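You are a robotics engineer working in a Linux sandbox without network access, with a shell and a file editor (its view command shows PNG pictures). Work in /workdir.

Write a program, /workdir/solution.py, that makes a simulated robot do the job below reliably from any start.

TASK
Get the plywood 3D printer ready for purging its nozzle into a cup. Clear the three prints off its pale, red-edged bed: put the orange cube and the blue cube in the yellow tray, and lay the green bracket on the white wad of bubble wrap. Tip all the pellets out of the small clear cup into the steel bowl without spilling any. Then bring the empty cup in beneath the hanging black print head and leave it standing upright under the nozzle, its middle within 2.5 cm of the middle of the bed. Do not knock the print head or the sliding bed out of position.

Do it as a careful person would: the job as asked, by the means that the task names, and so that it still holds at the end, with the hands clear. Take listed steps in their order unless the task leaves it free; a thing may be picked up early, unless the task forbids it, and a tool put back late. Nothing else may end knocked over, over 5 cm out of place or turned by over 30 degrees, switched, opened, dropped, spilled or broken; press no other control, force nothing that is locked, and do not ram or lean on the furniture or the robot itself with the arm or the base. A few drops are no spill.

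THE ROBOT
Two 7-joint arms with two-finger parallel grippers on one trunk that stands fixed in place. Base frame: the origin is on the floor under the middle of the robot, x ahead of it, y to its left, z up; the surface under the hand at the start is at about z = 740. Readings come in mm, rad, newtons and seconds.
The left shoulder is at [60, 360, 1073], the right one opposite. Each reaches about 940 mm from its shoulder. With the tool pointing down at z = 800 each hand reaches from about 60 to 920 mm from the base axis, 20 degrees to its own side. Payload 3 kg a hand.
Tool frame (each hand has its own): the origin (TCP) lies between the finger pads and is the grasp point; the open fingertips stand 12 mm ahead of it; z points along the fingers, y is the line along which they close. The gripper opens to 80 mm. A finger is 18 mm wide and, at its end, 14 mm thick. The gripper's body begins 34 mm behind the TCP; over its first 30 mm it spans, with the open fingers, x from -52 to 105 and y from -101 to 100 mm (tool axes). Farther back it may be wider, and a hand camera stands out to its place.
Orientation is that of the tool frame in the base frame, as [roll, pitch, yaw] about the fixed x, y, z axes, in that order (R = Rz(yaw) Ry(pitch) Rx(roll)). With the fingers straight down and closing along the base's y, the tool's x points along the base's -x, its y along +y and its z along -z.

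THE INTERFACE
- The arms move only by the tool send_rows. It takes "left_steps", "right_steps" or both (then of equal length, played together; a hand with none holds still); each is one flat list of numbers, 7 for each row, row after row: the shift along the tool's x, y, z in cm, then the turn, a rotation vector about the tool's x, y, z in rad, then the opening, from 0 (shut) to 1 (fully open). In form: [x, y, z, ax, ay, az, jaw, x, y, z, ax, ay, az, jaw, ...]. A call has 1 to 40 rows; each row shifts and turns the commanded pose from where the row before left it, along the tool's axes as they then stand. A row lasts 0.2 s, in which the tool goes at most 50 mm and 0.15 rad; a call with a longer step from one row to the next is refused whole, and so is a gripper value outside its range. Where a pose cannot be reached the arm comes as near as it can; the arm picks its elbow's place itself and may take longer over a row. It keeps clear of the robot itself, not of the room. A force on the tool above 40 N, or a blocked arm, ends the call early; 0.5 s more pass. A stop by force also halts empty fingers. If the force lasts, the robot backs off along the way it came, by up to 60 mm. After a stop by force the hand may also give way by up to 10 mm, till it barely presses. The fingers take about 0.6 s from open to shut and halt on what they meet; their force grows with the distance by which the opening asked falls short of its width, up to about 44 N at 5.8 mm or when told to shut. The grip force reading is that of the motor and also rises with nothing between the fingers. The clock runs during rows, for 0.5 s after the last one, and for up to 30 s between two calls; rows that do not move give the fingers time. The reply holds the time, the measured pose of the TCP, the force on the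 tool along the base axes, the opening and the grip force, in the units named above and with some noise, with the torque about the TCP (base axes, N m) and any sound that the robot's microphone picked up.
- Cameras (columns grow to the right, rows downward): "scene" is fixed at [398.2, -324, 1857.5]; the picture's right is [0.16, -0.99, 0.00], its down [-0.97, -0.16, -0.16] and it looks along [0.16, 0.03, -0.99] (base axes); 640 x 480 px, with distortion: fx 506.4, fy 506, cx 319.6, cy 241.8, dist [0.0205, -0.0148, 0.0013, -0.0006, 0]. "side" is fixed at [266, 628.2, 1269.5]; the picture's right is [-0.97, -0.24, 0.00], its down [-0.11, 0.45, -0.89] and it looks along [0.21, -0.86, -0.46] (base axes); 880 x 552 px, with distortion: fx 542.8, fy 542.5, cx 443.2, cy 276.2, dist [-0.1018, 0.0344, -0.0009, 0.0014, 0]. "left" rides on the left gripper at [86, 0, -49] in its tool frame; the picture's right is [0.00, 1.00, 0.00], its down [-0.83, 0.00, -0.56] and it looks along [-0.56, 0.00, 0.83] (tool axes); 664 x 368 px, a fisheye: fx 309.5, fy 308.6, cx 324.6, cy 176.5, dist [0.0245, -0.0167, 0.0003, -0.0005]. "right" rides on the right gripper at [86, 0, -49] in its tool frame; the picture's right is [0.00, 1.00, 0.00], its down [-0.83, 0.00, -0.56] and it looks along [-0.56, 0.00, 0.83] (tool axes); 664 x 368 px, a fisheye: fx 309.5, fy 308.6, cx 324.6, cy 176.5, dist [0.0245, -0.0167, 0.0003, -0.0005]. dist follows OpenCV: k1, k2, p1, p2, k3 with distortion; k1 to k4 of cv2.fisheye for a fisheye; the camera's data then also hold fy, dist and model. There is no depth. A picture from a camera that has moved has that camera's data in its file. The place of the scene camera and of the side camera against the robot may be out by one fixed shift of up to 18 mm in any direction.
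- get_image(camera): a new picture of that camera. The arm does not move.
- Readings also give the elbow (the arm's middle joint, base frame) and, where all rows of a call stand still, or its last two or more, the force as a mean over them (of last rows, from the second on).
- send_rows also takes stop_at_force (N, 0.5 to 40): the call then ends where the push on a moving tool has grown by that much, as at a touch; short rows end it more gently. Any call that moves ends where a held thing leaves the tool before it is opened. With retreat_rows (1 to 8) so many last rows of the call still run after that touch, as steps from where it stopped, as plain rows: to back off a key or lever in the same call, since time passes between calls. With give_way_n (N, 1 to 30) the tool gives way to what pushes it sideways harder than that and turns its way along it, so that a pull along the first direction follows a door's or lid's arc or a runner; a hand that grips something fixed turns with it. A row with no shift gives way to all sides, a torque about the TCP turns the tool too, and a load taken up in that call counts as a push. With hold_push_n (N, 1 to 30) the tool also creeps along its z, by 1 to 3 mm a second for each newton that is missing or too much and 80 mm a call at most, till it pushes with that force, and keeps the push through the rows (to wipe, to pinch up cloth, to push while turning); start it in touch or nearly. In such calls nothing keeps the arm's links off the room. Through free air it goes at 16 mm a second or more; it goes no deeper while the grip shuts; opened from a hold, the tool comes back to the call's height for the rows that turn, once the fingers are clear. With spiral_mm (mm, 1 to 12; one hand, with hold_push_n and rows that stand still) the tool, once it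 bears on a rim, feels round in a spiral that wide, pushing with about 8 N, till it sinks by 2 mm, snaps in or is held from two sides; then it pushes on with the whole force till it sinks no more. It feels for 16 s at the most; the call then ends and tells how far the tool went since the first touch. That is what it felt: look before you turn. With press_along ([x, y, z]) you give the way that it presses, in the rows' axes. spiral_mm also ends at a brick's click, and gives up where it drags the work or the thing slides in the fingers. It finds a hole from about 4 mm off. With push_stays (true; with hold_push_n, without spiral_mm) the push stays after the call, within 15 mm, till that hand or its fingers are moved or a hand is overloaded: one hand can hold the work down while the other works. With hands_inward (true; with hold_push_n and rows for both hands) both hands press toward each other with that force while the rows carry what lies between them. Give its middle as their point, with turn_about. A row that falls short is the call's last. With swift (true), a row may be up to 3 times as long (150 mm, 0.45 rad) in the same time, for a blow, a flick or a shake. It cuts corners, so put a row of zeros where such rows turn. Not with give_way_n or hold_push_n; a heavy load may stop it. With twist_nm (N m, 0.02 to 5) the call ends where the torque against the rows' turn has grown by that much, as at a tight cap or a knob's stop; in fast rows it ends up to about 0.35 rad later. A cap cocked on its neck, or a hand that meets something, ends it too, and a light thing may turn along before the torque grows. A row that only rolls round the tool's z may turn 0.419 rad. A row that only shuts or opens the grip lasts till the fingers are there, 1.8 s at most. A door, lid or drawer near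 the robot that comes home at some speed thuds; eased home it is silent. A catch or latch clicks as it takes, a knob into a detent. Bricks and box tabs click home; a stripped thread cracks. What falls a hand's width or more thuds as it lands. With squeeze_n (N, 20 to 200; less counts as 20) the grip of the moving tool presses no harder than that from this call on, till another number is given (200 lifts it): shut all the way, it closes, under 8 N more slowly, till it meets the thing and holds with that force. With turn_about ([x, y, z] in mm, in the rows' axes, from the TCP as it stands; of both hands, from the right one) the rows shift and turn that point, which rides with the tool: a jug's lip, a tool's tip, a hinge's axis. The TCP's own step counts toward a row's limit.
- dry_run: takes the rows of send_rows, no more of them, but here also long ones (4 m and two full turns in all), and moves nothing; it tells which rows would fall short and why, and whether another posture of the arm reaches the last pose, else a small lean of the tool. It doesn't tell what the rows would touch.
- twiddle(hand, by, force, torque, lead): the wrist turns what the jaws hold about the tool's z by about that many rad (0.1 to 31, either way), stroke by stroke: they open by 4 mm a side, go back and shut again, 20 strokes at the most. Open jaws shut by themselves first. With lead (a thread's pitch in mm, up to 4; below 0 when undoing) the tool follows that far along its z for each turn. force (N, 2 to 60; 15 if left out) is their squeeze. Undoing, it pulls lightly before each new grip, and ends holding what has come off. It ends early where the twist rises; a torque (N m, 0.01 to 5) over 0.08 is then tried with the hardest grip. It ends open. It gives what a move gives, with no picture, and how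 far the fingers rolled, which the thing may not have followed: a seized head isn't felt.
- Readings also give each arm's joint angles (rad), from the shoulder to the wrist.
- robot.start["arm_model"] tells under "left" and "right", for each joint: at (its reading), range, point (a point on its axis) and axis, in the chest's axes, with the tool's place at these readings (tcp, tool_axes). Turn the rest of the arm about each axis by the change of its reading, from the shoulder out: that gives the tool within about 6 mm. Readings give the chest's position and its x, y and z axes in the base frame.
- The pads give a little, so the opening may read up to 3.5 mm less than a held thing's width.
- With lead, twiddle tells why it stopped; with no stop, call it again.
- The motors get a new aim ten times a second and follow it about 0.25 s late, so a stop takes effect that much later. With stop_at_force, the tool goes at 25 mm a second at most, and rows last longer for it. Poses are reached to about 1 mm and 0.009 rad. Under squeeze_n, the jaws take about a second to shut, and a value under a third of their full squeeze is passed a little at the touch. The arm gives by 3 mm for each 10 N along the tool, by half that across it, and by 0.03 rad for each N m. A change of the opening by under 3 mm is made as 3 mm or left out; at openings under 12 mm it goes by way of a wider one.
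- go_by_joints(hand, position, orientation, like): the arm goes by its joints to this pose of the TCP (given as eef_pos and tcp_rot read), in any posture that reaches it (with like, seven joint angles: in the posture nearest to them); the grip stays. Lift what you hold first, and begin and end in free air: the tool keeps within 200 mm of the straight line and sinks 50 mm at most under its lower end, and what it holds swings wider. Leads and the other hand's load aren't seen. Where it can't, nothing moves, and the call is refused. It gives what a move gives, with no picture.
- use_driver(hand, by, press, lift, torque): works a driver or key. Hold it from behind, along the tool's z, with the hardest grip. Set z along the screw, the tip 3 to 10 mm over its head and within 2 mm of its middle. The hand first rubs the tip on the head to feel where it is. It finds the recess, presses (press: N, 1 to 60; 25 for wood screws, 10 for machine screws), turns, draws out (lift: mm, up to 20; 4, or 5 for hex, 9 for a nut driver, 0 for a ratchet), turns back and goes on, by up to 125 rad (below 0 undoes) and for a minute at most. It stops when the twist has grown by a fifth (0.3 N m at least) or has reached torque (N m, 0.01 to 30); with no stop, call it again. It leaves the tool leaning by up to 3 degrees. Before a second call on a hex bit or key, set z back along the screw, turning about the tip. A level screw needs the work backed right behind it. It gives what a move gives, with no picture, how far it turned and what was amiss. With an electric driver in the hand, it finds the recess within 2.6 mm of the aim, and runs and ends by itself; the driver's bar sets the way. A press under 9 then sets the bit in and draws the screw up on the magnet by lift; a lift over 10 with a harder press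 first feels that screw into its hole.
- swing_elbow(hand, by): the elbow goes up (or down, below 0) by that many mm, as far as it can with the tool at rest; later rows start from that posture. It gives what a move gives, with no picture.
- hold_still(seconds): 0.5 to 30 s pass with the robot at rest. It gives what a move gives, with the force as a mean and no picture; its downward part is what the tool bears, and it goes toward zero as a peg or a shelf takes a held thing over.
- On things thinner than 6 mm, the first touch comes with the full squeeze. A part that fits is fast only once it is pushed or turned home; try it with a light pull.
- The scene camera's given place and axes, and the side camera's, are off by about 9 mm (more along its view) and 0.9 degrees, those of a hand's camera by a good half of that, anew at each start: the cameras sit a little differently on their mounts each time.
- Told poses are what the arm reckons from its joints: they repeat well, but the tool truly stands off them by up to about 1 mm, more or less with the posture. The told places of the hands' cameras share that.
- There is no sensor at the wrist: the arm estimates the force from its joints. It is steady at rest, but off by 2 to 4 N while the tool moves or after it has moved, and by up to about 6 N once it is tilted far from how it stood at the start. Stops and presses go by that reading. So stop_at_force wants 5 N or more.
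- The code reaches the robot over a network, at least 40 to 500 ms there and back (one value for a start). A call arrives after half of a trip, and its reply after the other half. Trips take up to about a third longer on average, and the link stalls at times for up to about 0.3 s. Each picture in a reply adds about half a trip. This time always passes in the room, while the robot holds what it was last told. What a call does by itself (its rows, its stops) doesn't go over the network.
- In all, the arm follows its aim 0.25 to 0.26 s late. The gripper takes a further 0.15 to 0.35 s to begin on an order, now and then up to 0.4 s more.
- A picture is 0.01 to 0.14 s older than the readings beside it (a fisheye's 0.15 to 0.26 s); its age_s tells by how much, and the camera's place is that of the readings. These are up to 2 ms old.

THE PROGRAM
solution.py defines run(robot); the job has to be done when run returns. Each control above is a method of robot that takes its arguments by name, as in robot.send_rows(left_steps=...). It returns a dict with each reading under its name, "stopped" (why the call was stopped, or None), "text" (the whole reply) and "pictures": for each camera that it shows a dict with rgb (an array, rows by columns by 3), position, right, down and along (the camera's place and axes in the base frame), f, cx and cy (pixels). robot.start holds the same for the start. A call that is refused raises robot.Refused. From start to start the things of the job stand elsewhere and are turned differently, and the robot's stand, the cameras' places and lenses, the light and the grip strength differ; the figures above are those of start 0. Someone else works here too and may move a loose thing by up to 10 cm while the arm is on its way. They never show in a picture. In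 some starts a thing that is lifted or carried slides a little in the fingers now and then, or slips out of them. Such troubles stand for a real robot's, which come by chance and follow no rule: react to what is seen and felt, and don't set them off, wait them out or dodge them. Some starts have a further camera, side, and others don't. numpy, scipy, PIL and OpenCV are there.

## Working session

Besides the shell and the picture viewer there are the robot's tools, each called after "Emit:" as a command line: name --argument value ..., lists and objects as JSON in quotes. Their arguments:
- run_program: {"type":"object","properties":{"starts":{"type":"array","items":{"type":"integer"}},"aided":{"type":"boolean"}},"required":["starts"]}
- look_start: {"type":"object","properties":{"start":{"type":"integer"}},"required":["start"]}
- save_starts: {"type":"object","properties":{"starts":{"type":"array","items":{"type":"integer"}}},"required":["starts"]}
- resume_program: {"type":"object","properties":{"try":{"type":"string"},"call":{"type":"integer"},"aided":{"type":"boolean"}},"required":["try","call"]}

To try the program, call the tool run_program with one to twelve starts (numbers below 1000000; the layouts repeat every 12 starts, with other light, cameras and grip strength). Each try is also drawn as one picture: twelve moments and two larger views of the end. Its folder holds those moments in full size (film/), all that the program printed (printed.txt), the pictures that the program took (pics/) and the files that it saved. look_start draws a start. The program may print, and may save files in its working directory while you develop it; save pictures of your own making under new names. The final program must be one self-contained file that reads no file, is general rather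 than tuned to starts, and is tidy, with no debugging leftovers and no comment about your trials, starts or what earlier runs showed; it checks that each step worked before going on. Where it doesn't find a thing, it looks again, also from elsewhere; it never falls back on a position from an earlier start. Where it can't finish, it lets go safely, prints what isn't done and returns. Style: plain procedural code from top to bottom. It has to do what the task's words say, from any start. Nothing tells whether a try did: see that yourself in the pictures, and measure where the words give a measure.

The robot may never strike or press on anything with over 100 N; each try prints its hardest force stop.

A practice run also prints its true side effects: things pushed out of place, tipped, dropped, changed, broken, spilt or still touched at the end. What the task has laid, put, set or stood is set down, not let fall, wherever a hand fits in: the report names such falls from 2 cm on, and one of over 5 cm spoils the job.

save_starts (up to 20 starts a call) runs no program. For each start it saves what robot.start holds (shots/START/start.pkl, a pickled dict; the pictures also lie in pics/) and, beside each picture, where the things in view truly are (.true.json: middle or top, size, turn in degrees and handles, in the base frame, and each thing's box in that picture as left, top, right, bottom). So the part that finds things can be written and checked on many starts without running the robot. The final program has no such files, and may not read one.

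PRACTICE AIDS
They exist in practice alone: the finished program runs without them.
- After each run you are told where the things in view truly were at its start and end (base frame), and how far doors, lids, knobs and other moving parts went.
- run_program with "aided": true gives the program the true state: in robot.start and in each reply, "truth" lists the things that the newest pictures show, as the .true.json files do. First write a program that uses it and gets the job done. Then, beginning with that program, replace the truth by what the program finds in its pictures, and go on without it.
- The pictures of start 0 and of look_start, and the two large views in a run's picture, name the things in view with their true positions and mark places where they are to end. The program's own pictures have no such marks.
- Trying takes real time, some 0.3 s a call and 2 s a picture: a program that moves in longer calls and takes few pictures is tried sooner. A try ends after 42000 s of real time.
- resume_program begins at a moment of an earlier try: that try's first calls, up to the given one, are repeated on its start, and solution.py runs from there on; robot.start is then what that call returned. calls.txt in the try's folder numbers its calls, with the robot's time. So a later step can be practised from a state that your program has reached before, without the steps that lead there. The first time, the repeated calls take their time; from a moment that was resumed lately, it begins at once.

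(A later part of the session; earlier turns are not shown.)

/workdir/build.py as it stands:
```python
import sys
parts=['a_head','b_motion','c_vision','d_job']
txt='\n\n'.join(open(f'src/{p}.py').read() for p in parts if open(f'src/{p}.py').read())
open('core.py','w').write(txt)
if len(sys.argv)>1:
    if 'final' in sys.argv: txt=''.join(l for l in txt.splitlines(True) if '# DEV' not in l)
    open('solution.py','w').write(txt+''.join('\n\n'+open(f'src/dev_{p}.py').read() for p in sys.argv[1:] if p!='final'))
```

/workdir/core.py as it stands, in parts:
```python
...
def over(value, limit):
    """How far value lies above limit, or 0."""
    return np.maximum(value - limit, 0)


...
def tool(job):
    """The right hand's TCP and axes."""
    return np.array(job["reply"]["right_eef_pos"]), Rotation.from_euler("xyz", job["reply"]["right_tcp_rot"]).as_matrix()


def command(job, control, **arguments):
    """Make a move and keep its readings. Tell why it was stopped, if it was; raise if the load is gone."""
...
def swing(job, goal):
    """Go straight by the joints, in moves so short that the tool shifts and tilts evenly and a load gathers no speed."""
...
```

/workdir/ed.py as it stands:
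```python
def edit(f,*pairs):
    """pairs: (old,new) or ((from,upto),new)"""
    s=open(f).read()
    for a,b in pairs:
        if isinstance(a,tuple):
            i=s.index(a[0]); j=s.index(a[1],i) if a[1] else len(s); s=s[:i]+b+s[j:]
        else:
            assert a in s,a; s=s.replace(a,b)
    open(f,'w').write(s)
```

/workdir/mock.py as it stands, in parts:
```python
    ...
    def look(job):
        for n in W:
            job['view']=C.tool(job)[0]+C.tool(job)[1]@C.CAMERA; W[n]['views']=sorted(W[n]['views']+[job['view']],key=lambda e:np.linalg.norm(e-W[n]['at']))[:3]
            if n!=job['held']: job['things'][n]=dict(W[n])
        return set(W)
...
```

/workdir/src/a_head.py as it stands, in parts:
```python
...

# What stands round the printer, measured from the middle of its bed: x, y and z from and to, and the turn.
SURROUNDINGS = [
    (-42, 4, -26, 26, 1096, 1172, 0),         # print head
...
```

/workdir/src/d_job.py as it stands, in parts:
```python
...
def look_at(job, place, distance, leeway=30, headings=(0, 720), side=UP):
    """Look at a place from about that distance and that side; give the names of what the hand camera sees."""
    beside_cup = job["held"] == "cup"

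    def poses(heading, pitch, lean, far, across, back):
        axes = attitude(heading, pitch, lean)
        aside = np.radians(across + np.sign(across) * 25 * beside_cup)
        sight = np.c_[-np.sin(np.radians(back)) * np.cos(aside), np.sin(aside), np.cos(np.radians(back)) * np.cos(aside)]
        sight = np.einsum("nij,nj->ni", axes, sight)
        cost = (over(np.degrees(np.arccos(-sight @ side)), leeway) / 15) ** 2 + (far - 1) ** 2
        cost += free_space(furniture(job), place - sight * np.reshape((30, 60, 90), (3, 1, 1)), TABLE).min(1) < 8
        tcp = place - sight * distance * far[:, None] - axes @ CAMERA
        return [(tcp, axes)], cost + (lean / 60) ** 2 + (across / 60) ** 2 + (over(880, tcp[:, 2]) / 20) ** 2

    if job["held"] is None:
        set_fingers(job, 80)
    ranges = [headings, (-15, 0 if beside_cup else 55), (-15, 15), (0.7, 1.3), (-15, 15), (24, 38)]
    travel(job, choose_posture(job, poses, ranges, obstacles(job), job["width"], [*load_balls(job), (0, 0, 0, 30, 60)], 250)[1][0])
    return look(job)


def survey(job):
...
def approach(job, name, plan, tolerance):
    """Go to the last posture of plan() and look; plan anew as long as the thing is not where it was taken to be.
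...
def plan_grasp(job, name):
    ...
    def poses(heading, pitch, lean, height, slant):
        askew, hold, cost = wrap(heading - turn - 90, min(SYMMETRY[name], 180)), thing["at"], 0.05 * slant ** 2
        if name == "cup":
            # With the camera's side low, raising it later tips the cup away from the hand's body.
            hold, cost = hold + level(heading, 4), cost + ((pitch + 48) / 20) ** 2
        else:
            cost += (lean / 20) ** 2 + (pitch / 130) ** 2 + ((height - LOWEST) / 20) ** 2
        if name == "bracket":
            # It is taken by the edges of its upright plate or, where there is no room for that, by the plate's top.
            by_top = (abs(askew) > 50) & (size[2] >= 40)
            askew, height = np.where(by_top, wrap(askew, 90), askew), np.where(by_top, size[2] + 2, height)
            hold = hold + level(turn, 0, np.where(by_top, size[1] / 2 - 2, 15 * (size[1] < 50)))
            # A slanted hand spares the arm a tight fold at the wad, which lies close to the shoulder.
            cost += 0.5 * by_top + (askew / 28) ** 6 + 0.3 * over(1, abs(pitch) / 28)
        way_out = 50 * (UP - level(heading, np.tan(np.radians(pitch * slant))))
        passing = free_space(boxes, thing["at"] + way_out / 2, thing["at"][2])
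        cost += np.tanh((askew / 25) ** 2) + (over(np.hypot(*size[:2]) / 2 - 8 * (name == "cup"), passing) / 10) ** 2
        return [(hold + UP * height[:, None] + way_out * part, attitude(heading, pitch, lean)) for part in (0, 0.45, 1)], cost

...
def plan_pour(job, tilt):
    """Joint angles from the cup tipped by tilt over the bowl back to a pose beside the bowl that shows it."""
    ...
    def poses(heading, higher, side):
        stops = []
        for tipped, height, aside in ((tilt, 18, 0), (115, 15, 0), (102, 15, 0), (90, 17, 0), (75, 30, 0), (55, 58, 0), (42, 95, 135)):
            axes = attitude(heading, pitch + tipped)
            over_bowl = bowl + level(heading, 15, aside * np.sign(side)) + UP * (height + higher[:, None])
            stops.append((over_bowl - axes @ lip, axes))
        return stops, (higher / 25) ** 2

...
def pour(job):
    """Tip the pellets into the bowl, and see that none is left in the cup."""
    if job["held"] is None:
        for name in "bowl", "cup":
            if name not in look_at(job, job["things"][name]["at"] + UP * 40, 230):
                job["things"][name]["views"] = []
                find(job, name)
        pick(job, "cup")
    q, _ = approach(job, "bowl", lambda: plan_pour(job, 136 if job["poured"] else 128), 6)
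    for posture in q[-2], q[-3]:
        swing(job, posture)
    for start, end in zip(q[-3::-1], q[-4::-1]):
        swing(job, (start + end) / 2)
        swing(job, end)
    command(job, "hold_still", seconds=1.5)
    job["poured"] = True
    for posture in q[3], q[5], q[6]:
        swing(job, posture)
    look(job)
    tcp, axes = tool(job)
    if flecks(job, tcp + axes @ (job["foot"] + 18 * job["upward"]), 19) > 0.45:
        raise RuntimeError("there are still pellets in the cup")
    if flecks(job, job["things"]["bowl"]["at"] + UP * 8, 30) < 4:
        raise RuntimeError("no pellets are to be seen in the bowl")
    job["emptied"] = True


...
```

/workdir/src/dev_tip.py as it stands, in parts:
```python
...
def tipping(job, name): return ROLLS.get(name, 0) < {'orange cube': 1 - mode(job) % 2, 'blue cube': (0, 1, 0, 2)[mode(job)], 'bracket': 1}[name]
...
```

```bash
cd /workdir && python3 - <<'EOF'
from ed import edit
edit('src/d_job.py',
("""            # A slanted hand spares the arm a tight fold at the wad, which lies close to the shoulder.
            cost += 0.5 * by_top + (askew / 28) ** 6 + 0.3 * over(1, abs(pitch) / 28)
""","""            # Where the wad lies close to the shoulder, a slanted hand spares the arm a tight fold there.
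            fold = np.interp(np.hypot(*(job["things"]["wad"]["at"] - job["arm"]["point"][0])[:2]), (260, 330), (1.5, 0.25))
            cost += 0.5 * by_top + (askew / 28) ** 6 + fold * over(1, abs(pitch) / 28) ** 2
"""))
EOF
python3 build.py log && (python3 mock.py 13 24 > tmp/m0.txt 2>&1 & python3 mock.py 25 36 > tmp/m1.txt 2>&1; wait; cat tmp/m0.txt tmp/m1.txt | grep -v "^ *\[\]")
```

```text
== 13 Done.
  calls 133 sim 227 cpu 13 g210,-32,12,26 s16,1 g0,39,-7,19 s143,-8 g237,-27,0,21 s328,-1!0.4 g1,-47,0,64 p153,17!0.3 s141,0 
    [':rows:desk 0.00']
== 14 Done.
  calls 132 sim 214 cpu 12 g227,-32,12,25 s289,2 g171,-24,1,19 s187,-1 g323,61,-1,20 s236,-0 g315,-46,0,64 p260,3 s146,0 
    ['setting3:go:sideR 0.54']
== 15 Done.
  calls 135 sim 222 cpu 11 g188,-29,7,23 s257,-1 g341,28,-0,19 s0,-2 g14,47,3,19 s213,-0 g67,-48,0,64 p202,2!0.3 s136,0 
== 16 Done.
  calls 126 sim 207 cpu 9 g314,30,0,20 s50,-1 g308,16,1,19 s9,-1 g291,47,-3,20 s201,-1 g334,-48,0,64 p278,1 s144,0 
== 17 Done.
  calls 134 sim 222 cpu 12 g337,34,5,31 s32,-1 g212,-23,2,23 s213,0 g175,-24,1,20 s11,-1 g270,-48,0,64 p245,2!0.2 s149,0 
    [':rows:desk 0.21']
== 18 Done.
  calls 142 sim 231 cpu 11 g321,19,-0,19 s24,-1 g294,33,-1,20 s154,-5 g350,44,-1,19 s211,-1 g308,-49,0,64 p188,4 s144,0 
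== 19 Done.
  calls 129 sim 208 cpu 10 g190,-23,2,23 s264,-3 g283,32,-0,20 s14,-4 g346,39,-0,19 s195,0 g354,-47,0,64 p241,3 s141,0 
    [':rows:desk 0.51']
== 20 Done.
  calls 134 sim 220 cpu 12 g295,36,-3,19 s11,-3 g121,-6,-2,21 s23,0 g262,62,12,30 s176,-4 g322,-47,0,64 p256,5!0.2 s137,0 
    ['grasp3:go:sideR 0.25', 'grasp3:rows:sideR 0.25', 'grasp3:rows:sideR 0.22', 'grasp3:rows:sideR 0.22', 'setting3:go:sideR -0.79', 'setting3:rows:thing6 0.48', 'setting3:rows:thing6 0.48', 'setting3:rows:thing6 0.48']
== 21 Done.
  calls 138 sim 222 cpu 13 g339,32,6,20 s329,-0 g309,51,-1,20 s309,-17 g347,59,3,19 s242,0 g11,-49,0,64 p232,15 s144,0 
    ['pour4:go:carton -0.01', 'pour4:go:carton -0.01']
== 22 Done.
  calls 131 sim 217 cpu 7 g305,37,-2,22 s24,-3 g122,-4,-1,20 s204,1 g196,-27,-2,19 s28,0 g57,-49,0,64 p260,3 s148,0 
== 23 Clearing the orange cube: the arm has no room there.
Clearing the orange cube: the arm has no room there.
Clearing the orange cube: the arm has no room there.
Clearing the orange cube: the arm has no room there.
Clearing the orange cube: the arm has no room there.
Done.
  calls 142 sim 232 cpu 19 g338,40,2,23 s6,-3 g335,51,8,20 s186,-3 g296,58,-6,27 s4,-0 g43,-47,0,64 p238,2 s138,0 
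    ['setting3:rows:thing7 0.55', 'setting3:rows:thing8 0.55', 'setting3:rows:thing8 0.55']
== 24 Done.
  calls 131 sim 217 cpu 11 g337,43,2,26 s0,-2 g9,42,-7,26 s13,-7 g196,-31,5,25 s6,-1 g103,-48,0,64 p245,1 s152,0 
    [':rows:desk 0.35', 'grasp1:rows:sideR 0.32', 'grasp1:rows:desk 0.33', 'grasp1:rows:desk 0.33']
== 25 Done.
  calls 131 sim 217 cpu 8 g272,28,4,24 s178,-1 g305,29,2,21 s14,-2 g313,32,4,20 s168,2!0.2 g321,-47,0,64 p213,4!0.3 s141,0 
== 26 Done.
  calls 131 sim 216 cpu 14 g322,26,2,21 s5,-2 g331,13,-1,19 s28,0 g13,36,-9,19 s187,0 g76,-48,0,64 p242,9 s147,0 
    [':rows:desk 0.50', 'pour4:go:carton -0.20', 'pour4:go:carton -0.20']
== 27 Done.
  calls 133 sim 217 cpu 11 g356,34,-6,22 s347,-0 g161,-12,6,20 s202,1 g16,54,-3,23 s172,-1 g301,-47,0,64 p222,2 s147,0 
    [':rows:desk -0.09']
== 28 Done.
  calls 142 sim 231 cpu 16 g40,50,-7,22 s4,-6 g341,46,-10,20 s139,-15 g281,27,1,20 s190,1 g134,-48,0,64 p263,1 s148,0 
    [':rows:desk 0.27']
== 29 Done.
  calls 141 sim 224 cpu 11 g323,11,1,21 s28,-2 g312,34,-5,23 s51,-6 g278,37,-1,19 s202,-1 g69,-49,0,64 p116,0 s147,0 
    ['pour4:go:thing8 -0.01', 'pour4:go:thing8 -0.03']
== 30 Done.
  calls 139 sim 231 cpu 9 g347,15,5,21 s84,1 g136,-15,1,20 s168,-0 g53,36,-2,19 s190,2 g22,-48,0,64 p248,0 s148,0 
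    [':rows:desk 0.25']
== 31 Done.
  calls 133 sim 220 cpu 12 g74,-3,-1,21 s154,2 g342,45,-2,19 s14,1 g63,38,-7,20 s185,-1 g50,-46,0,64 p245,5!0.3 s149,0 
    [':rows:desk 0.51']
== 32 Done.
  calls 140 sim 229 cpu 16 g169,-10,-1,21 s279,1 g330,20,0,19 s42,-1 g27,55,5,24 s176,-3 g3,-45,0,64 p141,3!0.4 s138,0 
== 33 Done.
  calls 136 sim 227 cpu 8 g318,31,9,23 s328,-2 g125,-20,-1,21 s162,0 g278,41,1,19 s210,-1 g305,-47,0,64 p188,7!0.4 s145,0 
== 34 Done.
  calls 122 sim 203 cpu 9 g194,-18,1,20 s326,1 g261,32,1,19 s213,-5 g2,37,-0,19 s217,0 g303,-46,0,64 p249,4 s148,0 
    [':rows:desk 0.45']
== 35 Done.
  calls 131 sim 222 cpu 12 g341,18,-1,19 s44,0 g41,52,-10,19 s288,-20 g289,34,-3,19 s202,1 g293,-49,0,64 p248,1 s138,0 
    ['grasp2:go:head 0.40', 'grasp2:rows:bed 0.39', 'grasp2:rows:bed 0.39', 'grasp2:rows:bed 0.39', 'setting2:go:head 0.39']
== 36 Done.
  calls 130 sim 218 cpu 7 g53,38,-4,23 s346,-2 g65,4,-4,19 s356,-0 g168,-24,-0,19 s2,1 g175,-45,0,64 p243,5!0.2 s157,0 
```

```bash
cd /workdir && python3 - <<'EOF'
from ed import edit
edit('src/a_head.py',
("""
# What stands round the printer,""",
"""# The course of a pour: the cup's tilt, how high its lip is over the bowl's rim, and how far beside the bowl's middle.
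POUR = [(42, 95, 135), (49, 77, 68), (55, 58, 0), (75, 30, 0), (90, 17, 0), (102, 15, 0), (115, 15, 0)]

# What stands round the printer,"""))
edit('src/d_job.py',
("((tilt, 18, 0), (115, 15, 0), (102, 15, 0), (90, 17, 0), (75, 30, 0), (55, 58, 0), (42, 95, 135)):","[(tilt, 18, 0), *POUR[::-1]]:"),
(("    q, _ = approach(job, \"bowl\"","    look(job)\n    tcp, axes = tool(job)\n    if flecks"),
"""    q = approach(job, "bowl", lambda: plan_pour(job, 136 if job["poured"] else 128), 6)[0]
    beside, _, above, *tipping = q[::-1]
    for posture in above, tipping[0]:
        swing(job, posture)
    for start, end in zip(tipping, tipping[1:]):
        swing(job, (start + end) / 2)
        swing(job, end)
    command(job, "hold_still", seconds=1.5)
    job["poured"] = True
    for posture in tipping[1], above, beside:
        swing(job, posture)
"""))
EOF
python3 build.py log && (for s in 21 26 29 37 38 39 40; do python3 mock.py $s $s; done > tmp/m0.txt 2>&1 & python3 mock.py 41 47 > tmp/m1.txt 2>&1; wait; cat tmp/m0.txt tmp/m1.txt | grep -v "^ *\[\]" | sed 's/g[0-9].* p/p/')
```

```text
== 21 Done.
  calls 126 sim 210 cpu 13 p152,18 s146,0 
== 26 Done.
  calls 134 sim 224 cpu 16 p238,1!0.5 s149,0 
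    [':rows:desk 0.50']
== 29 Done.
  calls 125 sim 211 cpu 8 p270,2 s143,0 
== 37 Done.
  calls 134 sim 228 cpu 9 p158,17!0.3 s139,0 
    [':rows:desk 0.50']
== 38 Done.
  calls 128 sim 218 cpu 11 p268,2 s147,0 
    ['grasp3:go:sideL 0.21', 'grasp3:rows:sideR 0.23', 'grasp3:rows:sideR 0.23', 'grasp3:rows:sideR 0.23', 'setting3:go:sideR -0.21']
== 39 Done.
  calls 129 sim 213 cpu 9 p273,3 s147,0 
    [':rows:desk 0.03']
== 40 Done.
  calls 128 sim 215 cpu 8 p263,2 s151,0 
== 41 Done.
  calls 139 sim 228 cpu 11 p240,3!0.4 s147,0 
    [':rows:desk 0.52', 'grasp1:rows:thing5 0.37', 'grasp1:rows:thing5 0.37', 'grasp1:rows:thing5 0.37']
== 42 Done.
  calls 138 sim 223 cpu 14 p142,15 s147,0 
    [':rows:desk 0.19', 'setting2:rows:thing0 0.53', 'setting2:rows:thing1 0.53', 'setting2:rows:thing1 0.53']
== 43 Done.
  calls 133 sim 221 cpu 11 p266,0 s149,0 
    [':rows:desk 0.44', 'grasp3:go:bar 0.31', 'grasp3:rows:wire1 0.21', 'grasp3:rows:wire1 0.32', 'grasp3:rows:wire1 0.21', 'setting3:go:bar 0.31']
== 44 Done.
  calls 117 sim 199 cpu 8 p261,2 s137,0 
== 45 Done.
  calls 121 sim 202 cpu 8 p255,9 s137,0 
    ['pour4:go:carton 0.53', 'pour4:go:carton 0.53']
== 46 Done.
  calls 136 sim 220 cpu 9 p261,3 s151,0 
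== 47 Done.
  calls 151 sim 245 cpu 11 p257,4 s140,0 
```

```bash
cd /workdir && python3 build.py log && ls runs | tail -3
```

```text
012_start34
012_start35
013_start27
```

Emit:
run_program --starts '[36,37,38,39,40,41,42,43,44,45,46,47]' --aided true

```text
start 36: the program ran to its end; ended at 330 s after 177 calls; force stops 0; side effects: none; picture: runs/014_start36/film.png
truly, at the start (base frame, mm): test cube middle [818.0, -481.0, 827.0], turned 43.0 degrees; kitting tray floor top [492.0, 109.0, 743.0], turned 10.0 degrees; test cube middle [797.0, -538.0, 827.0], turned -7.0 degrees; printed bracket middle [692.0, -355.0, 832.0], turned 4.0 degrees; wad of bubble wrap middle [387.0, -484.0, 775.0], turned -98.0 degrees; pellet cup middle [497.0, -181.0, 780.0], turned 168.0 degrees; sorting bowl middle [455.0, -59.0, 763.0], turned 95.0 degrees; plywood printer bed middle [795.0, -455.0, 804.0], slid to 60.0 (shut -60.0, open 60.0); bike load selector dial middle [286.0, -591.0, 1100.0], turned to 0.0 degrees (shut 0.0, open 120.0); packed sleeping bag middle [935.0, 0.0, 1103.0], turned -90.0 degrees; small carton middle [521.0, -362.0, 782.0], turned -90.0 degrees; plywood printer print head middle [776.0, -455.0, 1132.0], slid to 0.0 (shut -120.0, open 120.0); plywood printer power switch middle [839.0, -283.0, 1034.0], turned to -0.0 degrees (shut 0.0, open 50.0); bike desk middle [178.0, -750.0, 1136.0], slid to -0.0 (shut 0.0, open 100.0); kitting tray middle [492.0, 109.0, 755.0], turned 10.0 degrees; camping carton middle [895.0, 20.0, 849.0], turned -90.0 degrees
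truly, at the end (base frame, mm): test cube middle [489.0, 108.0, 759.0], turned 71.0 degrees; kitting tray floor top [492.0, 109.0, 743.0], turned 10.0 degrees; test cube middle [547.0, 119.0, 759.0], turned -33.0 degrees; printed bracket middle [383.0, -485.0, 826.0], turned -38.0 degrees; wad of bubble wrap middle [388.0, -485.0, 775.0], turned -98.0 degrees; pellet cup middle [798.0, -460.0, 852.0], turned -80.0 degrees; sorting bowl middle [455.0, -59.0, 763.0], turned 95.0 degrees; plywood printer bed middle [795.0, -455.0, 804.0], slid to 60.0 (shut -60.0, open 60.0); small carton middle [521.0, -362.0, 782.0], turned -90.0 degrees; plywood printer power switch middle [839.0, -283.0, 1034.0], turned to -0.0 degrees (shut 0.0, open 50.0); plywood printer print head middle [776.0, -455.0, 1132.0], slid to 0.0 (shut -120.0, open 120.0); plywood printer gantry middle [809.0, -460.0, 1130.0], slid to 240.0 (shut 0.0, open 250.0); kitting tray middle [492.0, 109.0, 755.0], turned 10.0 degrees
truly, parts that move: plywood printer bed slides from -60 (shut) to 60 (open) mm: 60 at the start, 60 to 60 on the way, 60 at the end; bike load selector dial turns from 0 (shut) to 120 (open) degrees: 0 at the start, 0 to 0 on the way, 0 at the end; plywood printer print head slides from -120 (shut) to 120 (open) mm: 0 at the start, 0 to 0 on the way, 0 at the end; plywood printer power switch turns from 0 (shut) to 50 (open) degrees: -0 at the start, -0 to -0 on the way, -0 at the end; bike desk slides from 0 (shut) to 100 (open) mm: -0 at the start, -0 to -0 on the way, -0 at the end; plywood printer gantry slides from 0 (shut) to 250 (open) mm: 240 at the start, 240 to 240 on the way, 240 at the end; bike desk clamp knob turns from 0 (shut) to 180 (open) degrees: 180 at the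 start, 180 to 180 on the way, 180 at the end; enclosure left door turns from 0 (shut) to 120 (open) degrees: 41 at the start, 41 to 41 on the way, 41 at the end
 38.2 bed [ 795.  -454.6  812. ] -0.2 [ 1.9 -0.2 -7.5  0.5 -0.4 -0. ]
106.3 lies orange cube [489.0, 108.0, 759.0] 0
155.8 lies blue cube [547.0, 119.0, 759.0] 0
192.7 in hand bracket off [10.7  1.5 23. ] tilt 5/1
192.7 #104 send_rows stopped in row 9 (right hand): the force on the tool changed by as much as was asked; the commanded pose now lies on the row's line, as far along as the tool got [392.6, -473.6, 848.6] [-0.8, 1.0, 0.6] 29.6 {}
201.7 lies bracket [383.0, -485.0, 826.0] 6
      #116 saw bracket [-411.  -31.  807.] -38 [30. 40. 44.] fit 0.98/1.00 err [ 1. -0.  3.] 0
270.8 in hand cup off [-0.4 -0.5  0.8] tilt 37/42
293.9 in hand cup off [-4.2 -0.7  2.9] tilt 36/42
293.9 flecks 0.27
293.9 flecks 8.52
319.7 lies cup [798.0, -460.0, 852.0] 0
Done.
cpu 60

start 37: the program ran to its end; ended at 312 s after 165 calls; force stops 0; side effects: none; picture: runs/014_start37/film.png
truly, at the start (base frame, mm): test cube middle [581.0, -491.0, 827.0], turned 76.0 degrees; kitting tray floor top [319.0, 118.0, 743.0], turned -161.0 degrees; test cube middle [619.0, -387.0, 827.0], turned -43.0 degrees; printed bracket middle [764.0, -413.0, 832.0], turned 88.0 degrees; wad of bubble wrap middle [301.0, -406.0, 775.0], turned -88.0 degrees; pellet cup middle [258.0, -209.0, 780.0], turned -103.0 degrees; sorting bowl middle [332.0, -84.0, 763.0], turned -6.0 degrees; plywood printer bed middle [695.0, -455.0, 804.0], slid to 60.0 (shut -60.0, open 60.0); plywood printer print head middle [676.0, -455.0, 1132.0], slid to 0.0 (shut -120.0, open 120.0); plywood printer gantry middle [709.0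, -460.0, 1130.0], slid to 240.0 (shut 0.0, open 250.0); plywood printer power switch middle [739.0, -283.0, 1034.0], turned to -0.0 degrees (shut 0.0, open 50.0); packed sleeping bag middle [835.0, 0.0, 1103.0], turned -90.0 degrees; filament feed tube middle [486.0, -779.0, 1250.0]; small carton middle [421.0, -362.0, 782.0], turned -90.0 degrees; camping carton middle [795.0, 20.0, 849.0], turned -90.0 degrees; ear muffs middle [485.0, -623.0, 809.0], turned -20.0 degrees
truly, at the end (base frame, mm): test cube middle [319.0, 118.0, 759.0], turned 172.0 degrees; kitting tray floor top [319.0, 118.0, 743.0], turned -161.0 degrees; test cube middle [267.0, 106.0, 759.0], turned -132.0 degrees; printed bracket middle [291.0, -406.0, 826.0], turned -122.0 degrees; wad of bubble wrap middle [301.0, -406.0, 775.0], turned -88.0 degrees; pellet cup middle [691.0, -456.0, 852.0], turned 15.0 degrees; sorting bowl middle [332.0, -84.0, 763.0], turned -6.0 degrees; plywood printer bed middle [695.0, -455.0, 804.0], slid to 60.0 (shut -60.0, open 60.0); small carton middle [421.0, -362.0, 782.0], turned -90.0 degrees; plywood printer power switch middle [739.0, -283.0, 1034.0], turned to -0.0 degrees (shut 0.0, open 50.0); plywood printer print head middle [676.0, -455.0, 1132.0], slid to 0.0 (shut -120.0, open 120.0); plywood printer gantry middle [709.0, -460.0, 1130.0], slid to 240.0 (shut 0.0, open 250.0); kitting tray middle [319.0, 118.0, 755.0], turned -161.0 degrees
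truly, parts that move: plywood printer bed slides from -60 (shut) to 60 (open) mm: 60 at the start, 60 to 60 on the way, 60 at the end; plywood printer print head slides from -120 (shut) to 120 (open) mm: 0 at the start, 0 to 0 on the way, 0 at the end; plywood printer gantry slides from 0 (shut) to 250 (open) mm: 240 at the start, 240 to 240 on the way, 240 at the end; plywood printer power switch turns from 0 (shut) to 50 (open) degrees: -0 at the start, -0 to -0 on the way, -0 at the end; enclosure left door turns from 0 (shut) to 120 (open) degrees: 41 at the start, 41 to 41 on the way, 41 at the end; bike desk clamp knob turns from 0 (shut) to 180 (open) degrees: 180 at the start, 180 to 180 on the way, 180 at the end
 38.7 bed [ 695.3 -455.1  812. ] 0.2 [  1.7   1.1 -12.7  -0.1   0.2   0. ]
 93.7 lies orange cube [319.0, 118.0, 759.0] 0
143.7 lies blue cube [267.0, 106.0, 759.0] 0
179.5 in hand bracket off [ 0.3 -3.3 -1.2] tilt 3/3
192.8 lies bracket [291.0, -406.0, 826.0] 6
271.9 flecks 0.16
271.9 flecks 9.10
302.6 lies cup [691.0, -456.0, 852.0] 0
Done.
cpu 63

start 38: the program ran to its end; ended at 308 s after 186 calls; force stops 0; side effects: none; picture: runs/014_start38/film.png
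truly, at the start (base frame, mm): test cube middle [726.0, -316.0, 827.0], turned -112.0 degrees; kitting tray floor top [470.0, 180.0, 743.0], turned 0.0 degrees; test cube middle [722.0, -486.0, 827.0], turned -169.0 degrees; printed bracket middle [788.0, -364.0, 832.0], turned -5.0 degrees; wad of bubble wrap middle [337.0, -434.0, 775.0], turned -98.0 degrees; pellet cup middle [460.0, -167.0, 780.0], turned -35.0 degrees; sorting bowl middle [359.0, 35.0, 763.0], turned 91.0 degrees; plywood printer bed middle [745.0, -405.0, 804.0], slid to 60.0 (shut -60.0, open 60.0); bike load selector dial middle [236.0, -541.0, 1100.0], turned to 0.0 degrees (shut 0.0, open 120.0); plywood printer power switch middle [789.0, -233.0, 1034.0], turned to -0.0 degrees (shut 0.0, open 50.0); packed sleeping bag middle [885.0, 50.0, 1103.0], turned -90.0 degrees; plywood printer print head middle [726.0, -405.0, 1132.0], slid to 0.0 (shut -120.0, open 120.0); camping carton middle [845.0, 70.0, 849.0], turned -90.0 degrees; plywood printer gantry middle [759.0, -410.0, 1130.0], slid to 240.0 (shut 0.0, open 250.0); small carton middle [471.0, -312.0, 782.0], turned -90.0 degrees; kitting tray middle [470.0, 180.0, 755.0], turned 0.0 degrees
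truly, at the end (base frame, mm): test cube middle [473.0, 174.0, 759.0], turned 8.0 degrees; kitting tray floor top [470.0, 180.0, 743.0], turned 0.0 degrees; test cube middle [418.0, 173.0, 759.0], turned 134.0 degrees; printed bracket middle [330.0, -428.0, 826.0], turned -146.0 degrees; wad of bubble wrap middle [337.0, -434.0, 775.0], turned -98.0 degrees; pellet cup middle [741.0, -406.0, 852.0], turned 52.0 degrees; sorting bowl middle [359.0, 35.0, 763.0], turned 91.0 degrees; plywood printer bed middle [745.0, -405.0, 804.0], slid to 60.0 (shut -60.0, open 60.0); small carton middle [471.0, -312.0, 782.0], turned -90.0 degrees; plywood printer power switch middle [789.0, -233.0, 1034.0], turned to -0.0 degrees (shut 0.0, open 50.0); plywood printer print head middle [726.0, -405.0, 1132.0], slid to 0.0 (shut -120.0, open 120.0); plywood printer gantry middle [759.0, -410.0, 1130.0], slid to 240.0 (shut 0.0, open 250.0)
truly, parts that move: plywood printer bed slides from -60 (shut) to 60 (open) mm: 60 at the start, 60 to 60 on the way, 60 at the end; bike load selector dial turns from 0 (shut) to 120 (open) degrees: 0 at the start, 0 to 0 on the way, 0 at the end; plywood printer power switch turns from 0 (shut) to 50 (open) degrees: -0 at the start, -0 to -0 on the way, -0 at the end; plywood printer print head slides from -120 (shut) to 120 (open) mm: 0 at the start, 0 to 0 on the way, 0 at the end; plywood printer gantry slides from 0 (shut) to 250 (open) mm: 240 at the start, 240 to 240 on the way, 240 at the end; bike desk slides from 0 (shut) to 100 (open) mm: -0 at the start, -0 to -0 on the way, -0 at the end; enclosure left door turns from 0 (shut) to 120 (open) degrees: 41 at the start, 41 to 41 on the way, 41 at the end; bike desk clamp knob turns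 from 0 (shut) to 180 (open) degrees: 180 at the start, 180 to 180 on the way, 180 at the end
 30.5 bed [ 744.3 -404.8  812. ] -0.1 [  0.1   2.1 -10.    0.4   0.1   0.2]
 56.7 MOVED orange cube [726.0, -316.0, 827.0] -112.0 -> [661.0, -306.0, 827.0] -111.0 0 tcp [ 720. -314.  883.]
      #41 saw orange cube [-84.  99. 812.] -22  fit 0.97/1.00 err [-1.  0.  0.] -1
107.6 lies orange cube [473.0, 173.0, 759.0] 0
153.9 lies blue cube [418.0, 173.0, 759.0] 0
193.5 in hand bracket off [ 1.1 -2.2  2.5] tilt 0/0
203.9 lies bracket [330.0, -428.0, 826.0] 6
273.0 flecks 0.17
273.0 flecks 9.07
298.3 lies cup [741.0, -406.0, 852.0] 0
Done.
cpu 58

start 39: the program ran to its end; ended at 298 s after 188 calls; force stops 0; side effects: none; picture: runs/014_start39/film.png
truly, at the start (base frame, mm): test cube middle [739.0, -486.0, 827.0], turned 166.0 degrees; kitting tray floor top [470.0, 130.0, 743.0], turned 0.0 degrees; test cube middle [705.0, -569.0, 827.0], turned -29.0 degrees; printed bracket middle [772.0, -422.0, 832.0], turned -89.0 degrees; wad of bubble wrap middle [337.0, -484.0, 775.0], turned -98.0 degrees; pellet cup middle [414.0, -223.0, 780.0], turned 16.0 degrees; sorting bowl middle [427.0, -78.0, 763.0], turned 151.0 degrees; plywood printer bed middle [745.0, -455.0, 804.0], slid to 60.0 (shut -60.0, open 60.0); bike load selector dial middle [236.0, -591.0, 1100.0], turned to 0.0 degrees (shut 0.0, open 120.0); packed sleeping bag middle [885.0, 0.0, 1103.0], turned -90.0 degrees; small carton middle [471.0, -362.0, 782.0], turned -90.0 degrees; bike desk middle [128.0, -750.0, 1136.0], slid to -0.0 (shut 0.0, open 100.0); plywood printer power switch middle [789.0, -283.0, 1034.0], turned to -0.0 degrees (shut 0.0, open 50.0); kitting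 tray middle [470.0, 130.0, 755.0], turned 0.0 degrees; camping carton middle [845.0, 20.0, 849.0], turned -90.0 degrees; bike desk clamp knob middle [90.0, -693.0, 847.0], turned to 180.0 degrees (shut 0.0, open 180.0)
truly, at the end (base frame, mm): test cube middle [480.0, 129.0, 759.0], turned 179.0 degrees; kitting tray floor top [470.0, 130.0, 743.0], turned 0.0 degrees; test cube middle [427.0, 129.0, 759.0], turned -164.0 degrees; printed bracket middle [345.0, -480.0, 828.0], turned 102.0 degrees; wad of bubble wrap middle [337.0, -484.0, 775.0], turned -98.0 degrees; pellet cup middle [741.0, -456.0, 852.0], turned 116.0 degrees; sorting bowl middle [427.0, -78.0, 763.0], turned 151.0 degrees; plywood printer bed middle [745.0, -455.0, 804.0], slid to 60.0 (shut -60.0, open 60.0); small carton middle [471.0, -362.0, 782.0], turned -90.0 degrees; plywood printer power switch middle [789.0, -283.0, 1034.0], turned to -0.0 degrees (shut 0.0, open 50.0); plywood printer print head middle [726.0, -455.0, 1132.0], slid to 0.0 (shut -120.0, open 120.0); plywood printer gantry middle [759.0, -460.0, 1130.0], slid to 240.0 (shut 0.0, open 250.0)
truly, parts that move: plywood printer bed slides from -60 (shut) to 60 (open) mm: 60 at the start, 60 to 60 on the way, 60 at the end; bike load selector dial turns from 0 (shut) to 120 (open) degrees: 0 at the start, 0 to 0 on the way, 0 at the end; bike desk slides from 0 (shut) to 100 (open) mm: -0 at the start, -0 to -0 on the way, -0 at the end; plywood printer power switch turns from 0 (shut) to 50 (open) degrees: -0 at the start, -0 to -0 on the way, -0 at the end; bike desk clamp knob turns from 0 (shut) to 180 (open) degrees: 180 at the start, 180 to 180 on the way, 180 at the end; plywood printer print head slides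 from -120 (shut) to 120 (open) mm: 0 at the start, 0 to 0 on the way, 0 at the end; plywood printer gantry slides from 0 (shut) to 250 (open) mm: 240 at the start, 240 to 240 on the way, 240 at the end; enclosure left door turns from 0 (shut) to 120 (open) degrees: 41 at the start, 41 to 41 on the way, 41 at the end
 33.2 bed [ 745.6 -455.1  812. ] -0.1 [-2.2  0.2 -3.6  0.5  0.2  0.6]
 87.5 lies orange cube [480.0, 129.0, 759.0] 0
145.1 lies blue cube [427.0, 129.0, 759.0] 0
200.2 lies bracket [345.0, -480.0, 828.0] 6
      #125 saw bracket [-397.  -23.  807.] -85  fit 0.62/0.68 err [4. 1. 2.] 173
266.9 flecks 0.17
266.9 flecks 8.83
290.1 lies cup [741.0, -456.0, 852.0] 0
Done.
cpu 54

start 40: the program ran to its end; ended at 287 s after 186 calls; force stops 0; side effects: none; picture: runs/014_start40/film.png
truly, at the start (base frame, mm): test cube middle [697.0, -522.0, 827.0], turned 120.0 degrees; kitting tray floor top [362.0, 189.0, 743.0], turned 8.0 degrees; test cube middle [716.0, -421.0, 827.0], turned -35.0 degrees; printed bracket middle [738.0, -337.0, 832.0], turned 154.0 degrees; wad of bubble wrap middle [337.0, -434.0, 775.0], turned -98.0 degrees; pellet cup middle [337.0, -1.0, 780.0], turned 36.0 degrees; sorting bowl middle [470.0, -31.0, 763.0], turned 74.0 degrees; plywood printer bed middle [745.0, -405.0, 804.0], slid to 60.0 (shut -60.0, open 60.0); bike load selector dial middle [236.0, -541.0, 1100.0], turned to 0.0 degrees (shut 0.0, open 120.0); plywood printer print head middle [726.0, -405.0, 1132.0], slid to 0.0 (shut -120.0, open 120.0); packed sleeping bag middle [885.0, 50.0, 1103.0], turned -90.0 degrees; plywood printer gantry middle [759.0, -410.0, 1130.0], slid to 240.0 (shut 0.0, open 250.0); plywood printer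 power switch middle [789.0, -233.0, 1034.0], turned to -0.0 degrees (shut 0.0, open 50.0); small carton middle [471.0, -312.0, 782.0], turned -90.0 degrees; camping carton middle [845.0, 70.0, 849.0], turned -90.0 degrees; filament feed tube middle [536.0, -729.0, 1250.0]
truly, at the end (base frame, mm): test cube middle [365.0, 196.0, 759.0], turned -94.0 degrees; kitting tray floor top [362.0, 189.0, 743.0], turned 8.0 degrees; test cube middle [414.0, 194.0, 759.0], turned 15.0 degrees; printed bracket middle [334.0, -424.0, 827.0], turned -86.0 degrees; wad of bubble wrap middle [337.0, -434.0, 775.0], turned -98.0 degrees; pellet cup middle [740.0, -405.0, 852.0], turned -111.0 degrees; sorting bowl middle [470.0, -31.0, 763.0], turned 74.0 degrees; plywood printer bed middle [745.0, -405.0, 804.0], slid to 60.0 (shut -60.0, open 60.0); small carton middle [471.0, -312.0, 782.0], turned -90.0 degrees; plywood printer power switch middle [789.0, -233.0, 1034.0], turned to -0.0 degrees (shut 0.0, open 50.0); plywood printer print head middle [726.0, -405.0, 1132.0], slid to 0.0 (shut -120.0, open 120.0); plywood printer gantry middle [759.0, -410.0, 1130.0], slid to 240.0 (shut 0.0, open 250.0); bike load selector dial middle [236.0, -541.0, 1100.0], turned to 0.0 degrees (shut 0.0, open 120.0)
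truly, parts that move: plywood printer bed slides from -60 (shut) to 60 (open) mm: 60 at the start, 60 to 60 on the way, 60 at the end; bike load selector dial turns from 0 (shut) to 120 (open) degrees: 0 at the start, 0 to 0 on the way, 0 at the end; plywood printer print head slides from -120 (shut) to 120 (open) mm: 0 at the start, 0 to 0 on the way, 0 at the end; plywood printer gantry slides from 0 (shut) to 250 (open) mm: 240 at the start, 240 to 240 on the way, 240 at the end; plywood printer power switch turns from 0 (shut) to 50 (open) degrees: -0 at the start, -0 to -0 on the way, -0 at the end; plywood printer home button slides from 0 (shut) to 3 (open) mm: -0 at the start, -0 to -0 on the way, -0 at the end; bike desk clamp knob turns from 0 (shut) to 180 (open) degrees: 180 at the start, 180 to 180 on the way, 180 at the end; enclosure left door turns from 0 (shut) to 120 (open) degrees: 41 at the start, 41 to 41 on the way, 41 at the end
 31.8 bed [ 745.2 -405.7  812. ] 0.0 [ 2.7  0.8 -3.4 -0.2 -0.3 -0.5]
 94.7 lies orange cube [365.0, 196.0, 759.0] 0
136.6 lies blue cube [414.0, 194.0, 759.0] 0
164.2 in hand bracket off [ 0.3 -5.9 -3.5] tilt 0/0
173.5 lies bracket [334.0, -424.0, 827.0] 6
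246.6 flecks 0.23
246.6 flecks 9.03
274.2 lies cup [740.0, -405.0, 852.0] 0
Done.
cpu 53

start 41: the program ran to its end; ended at 354 s after 186 calls; force stops 0; side effects: none; picture: runs/014_start41/film.png
truly, at the start (base frame, mm): test cube middle [749.0, -365.0, 827.0], turned 0.0 degrees; kitting tray floor top [470.0, 180.0, 743.0], turned 0.0 degrees; test cube middle [800.0, -443.0, 827.0], turned -2.0 degrees; printed bracket middle [691.0, -397.0, 832.0], turned -155.0 degrees; wad of bubble wrap middle [337.0, -434.0, 775.0], turned -98.0 degrees; pellet cup middle [464.0, -140.0, 780.0], turned -107.0 degrees; sorting bowl middle [379.0, 23.0, 763.0], turned -166.0 degrees; plywood printer bed middle [745.0, -405.0, 804.0], slid to 60.0 (shut -60.0, open 60.0); bike desk middle [128.0, -700.0, 1136.0], slid to -0.0 (shut 0.0, open 100.0); plywood printer print head middle [726.0, -405.0, 1132.0], slid to 0.0 (shut -120.0, open 120.0); small carton middle [471.0, -312.0, 782.0], turned -90.0 degrees; filament feed tube middle [536.0, -729.0, 1250.0]; plywood printer gantry middle [759.0, -410.0, 1130.0], slid to 240.0 (shut 0.0, open 250.0); ear muffs middle [535.0, -573.0, 809.0], turned -20.0 degrees; tape roll middle [436.0, -578.0, 752.0], turned -90.0 degrees
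truly, at the end (base frame, mm): test cube middle [488.0, 176.0, 759.0], turned 79.0 degrees; kitting tray floor top [470.0, 180.0, 743.0], turned 0.0 degrees; test cube middle [436.0, 174.0, 759.0], turned 17.0 degrees; printed bracket middle [344.0, -433.0, 827.0], turned 108.0 degrees; wad of bubble wrap middle [337.0, -434.0, 775.0], turned -98.0 degrees; pellet cup middle [741.0, -408.0, 852.0], turned -31.0 degrees; sorting bowl middle [379.0, 23.0, 763.0], turned -166.0 degrees; plywood printer bed middle [745.0, -405.0, 804.0], slid to 60.0 (shut -60.0, open 60.0); small carton middle [471.0, -312.0, 782.0], turned -90.0 degrees; plywood printer power switch middle [789.0, -233.0, 1034.0], turned to -0.0 degrees (shut 0.0, open 50.0); plywood printer print head middle [726.0, -405.0, 1132.0], slid to 0.0 (shut -120.0, open 120.0); plywood printer gantry middle [759.0, -410.0, 1130.0], slid to 240.0 (shut 0.0, open 250.0)
truly, parts that move: plywood printer bed slides from -60 (shut) to 60 (open) mm: 60 at the start, 60 to 60 on the way, 60 at the end; bike desk slides from 0 (shut) to 100 (open) mm: -0 at the start, -0 to -0 on the way, -0 at the end; plywood printer print head slides from -120 (shut) to 120 (open) mm: 0 at the start, 0 to 0 on the way, 0 at the end; plywood printer gantry slides from 0 (shut) to 250 (open) mm: 240 at the start, 240 to 240 on the way, 240 at the end; plywood printer power switch turns from 0 (shut) to 50 (open) degrees: -0 at the start, -0 to -0 on the way, -0 at the end; bike desk clamp knob turns from 0 (shut) to 180 (open) degrees: 180 at the start, 180 to 180 on the way, 180 at the end; enclosure left door turns from 0 (shut) to 120 (open) degrees: 41 at the start, 41 to 41 on the way, 41 at the end; bike desk steady screw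 turns from 0 (shut) to 180 (open) degrees: 180 at the start, 180 to 180 on the way, 180 at the end
 37.9 bed [ 745.5 -406.1  812. ] -0.2 [ 5.5 -4.8  4.3 -0.  -0.2  0. ]
 97.1 lies orange cube [488.0, 176.0, 759.0] 0
149.2 lies blue cube [436.0, 174.0, 759.0] 0
170.1 #90 send_rows stopped in row 7 (right hand): the held thing left the tool; the commanded pose is now the measured one [693.2, -398.8, 881.3] [2.2, 0.8, 0.7] 19.9 {}
Clearing the bracket: the bracket slipped out of the fingers.
179.6 lies bracket [686.0, -405.0, 832.0] 0
      #95 saw wad [-414.  -38.  740.] 79  fit 0.73/0.50 err [ -6. -10.   0.] -3
      #95 saw bracket [-59.   1. 812.] -151  fit 1.00/1.00 err [ 0.  0. -0.] -1
      #99 saw wad [-415.  -36.  740.] 80  fit 0.82/0.31 err [-6. -8.  0.] -2
228.7 lies bracket [344.0, -433.0, 827.0] 6
315.1 flecks 0.12
315.1 flecks 9.18
343.9 lies cup [741.0, -408.0, 852.0] 0
Done.
cpu 57

start 42: the program ran to its end; ended at 306 s after 177 calls; force stops 0; side effects: none; picture: runs/014_start42/film.png
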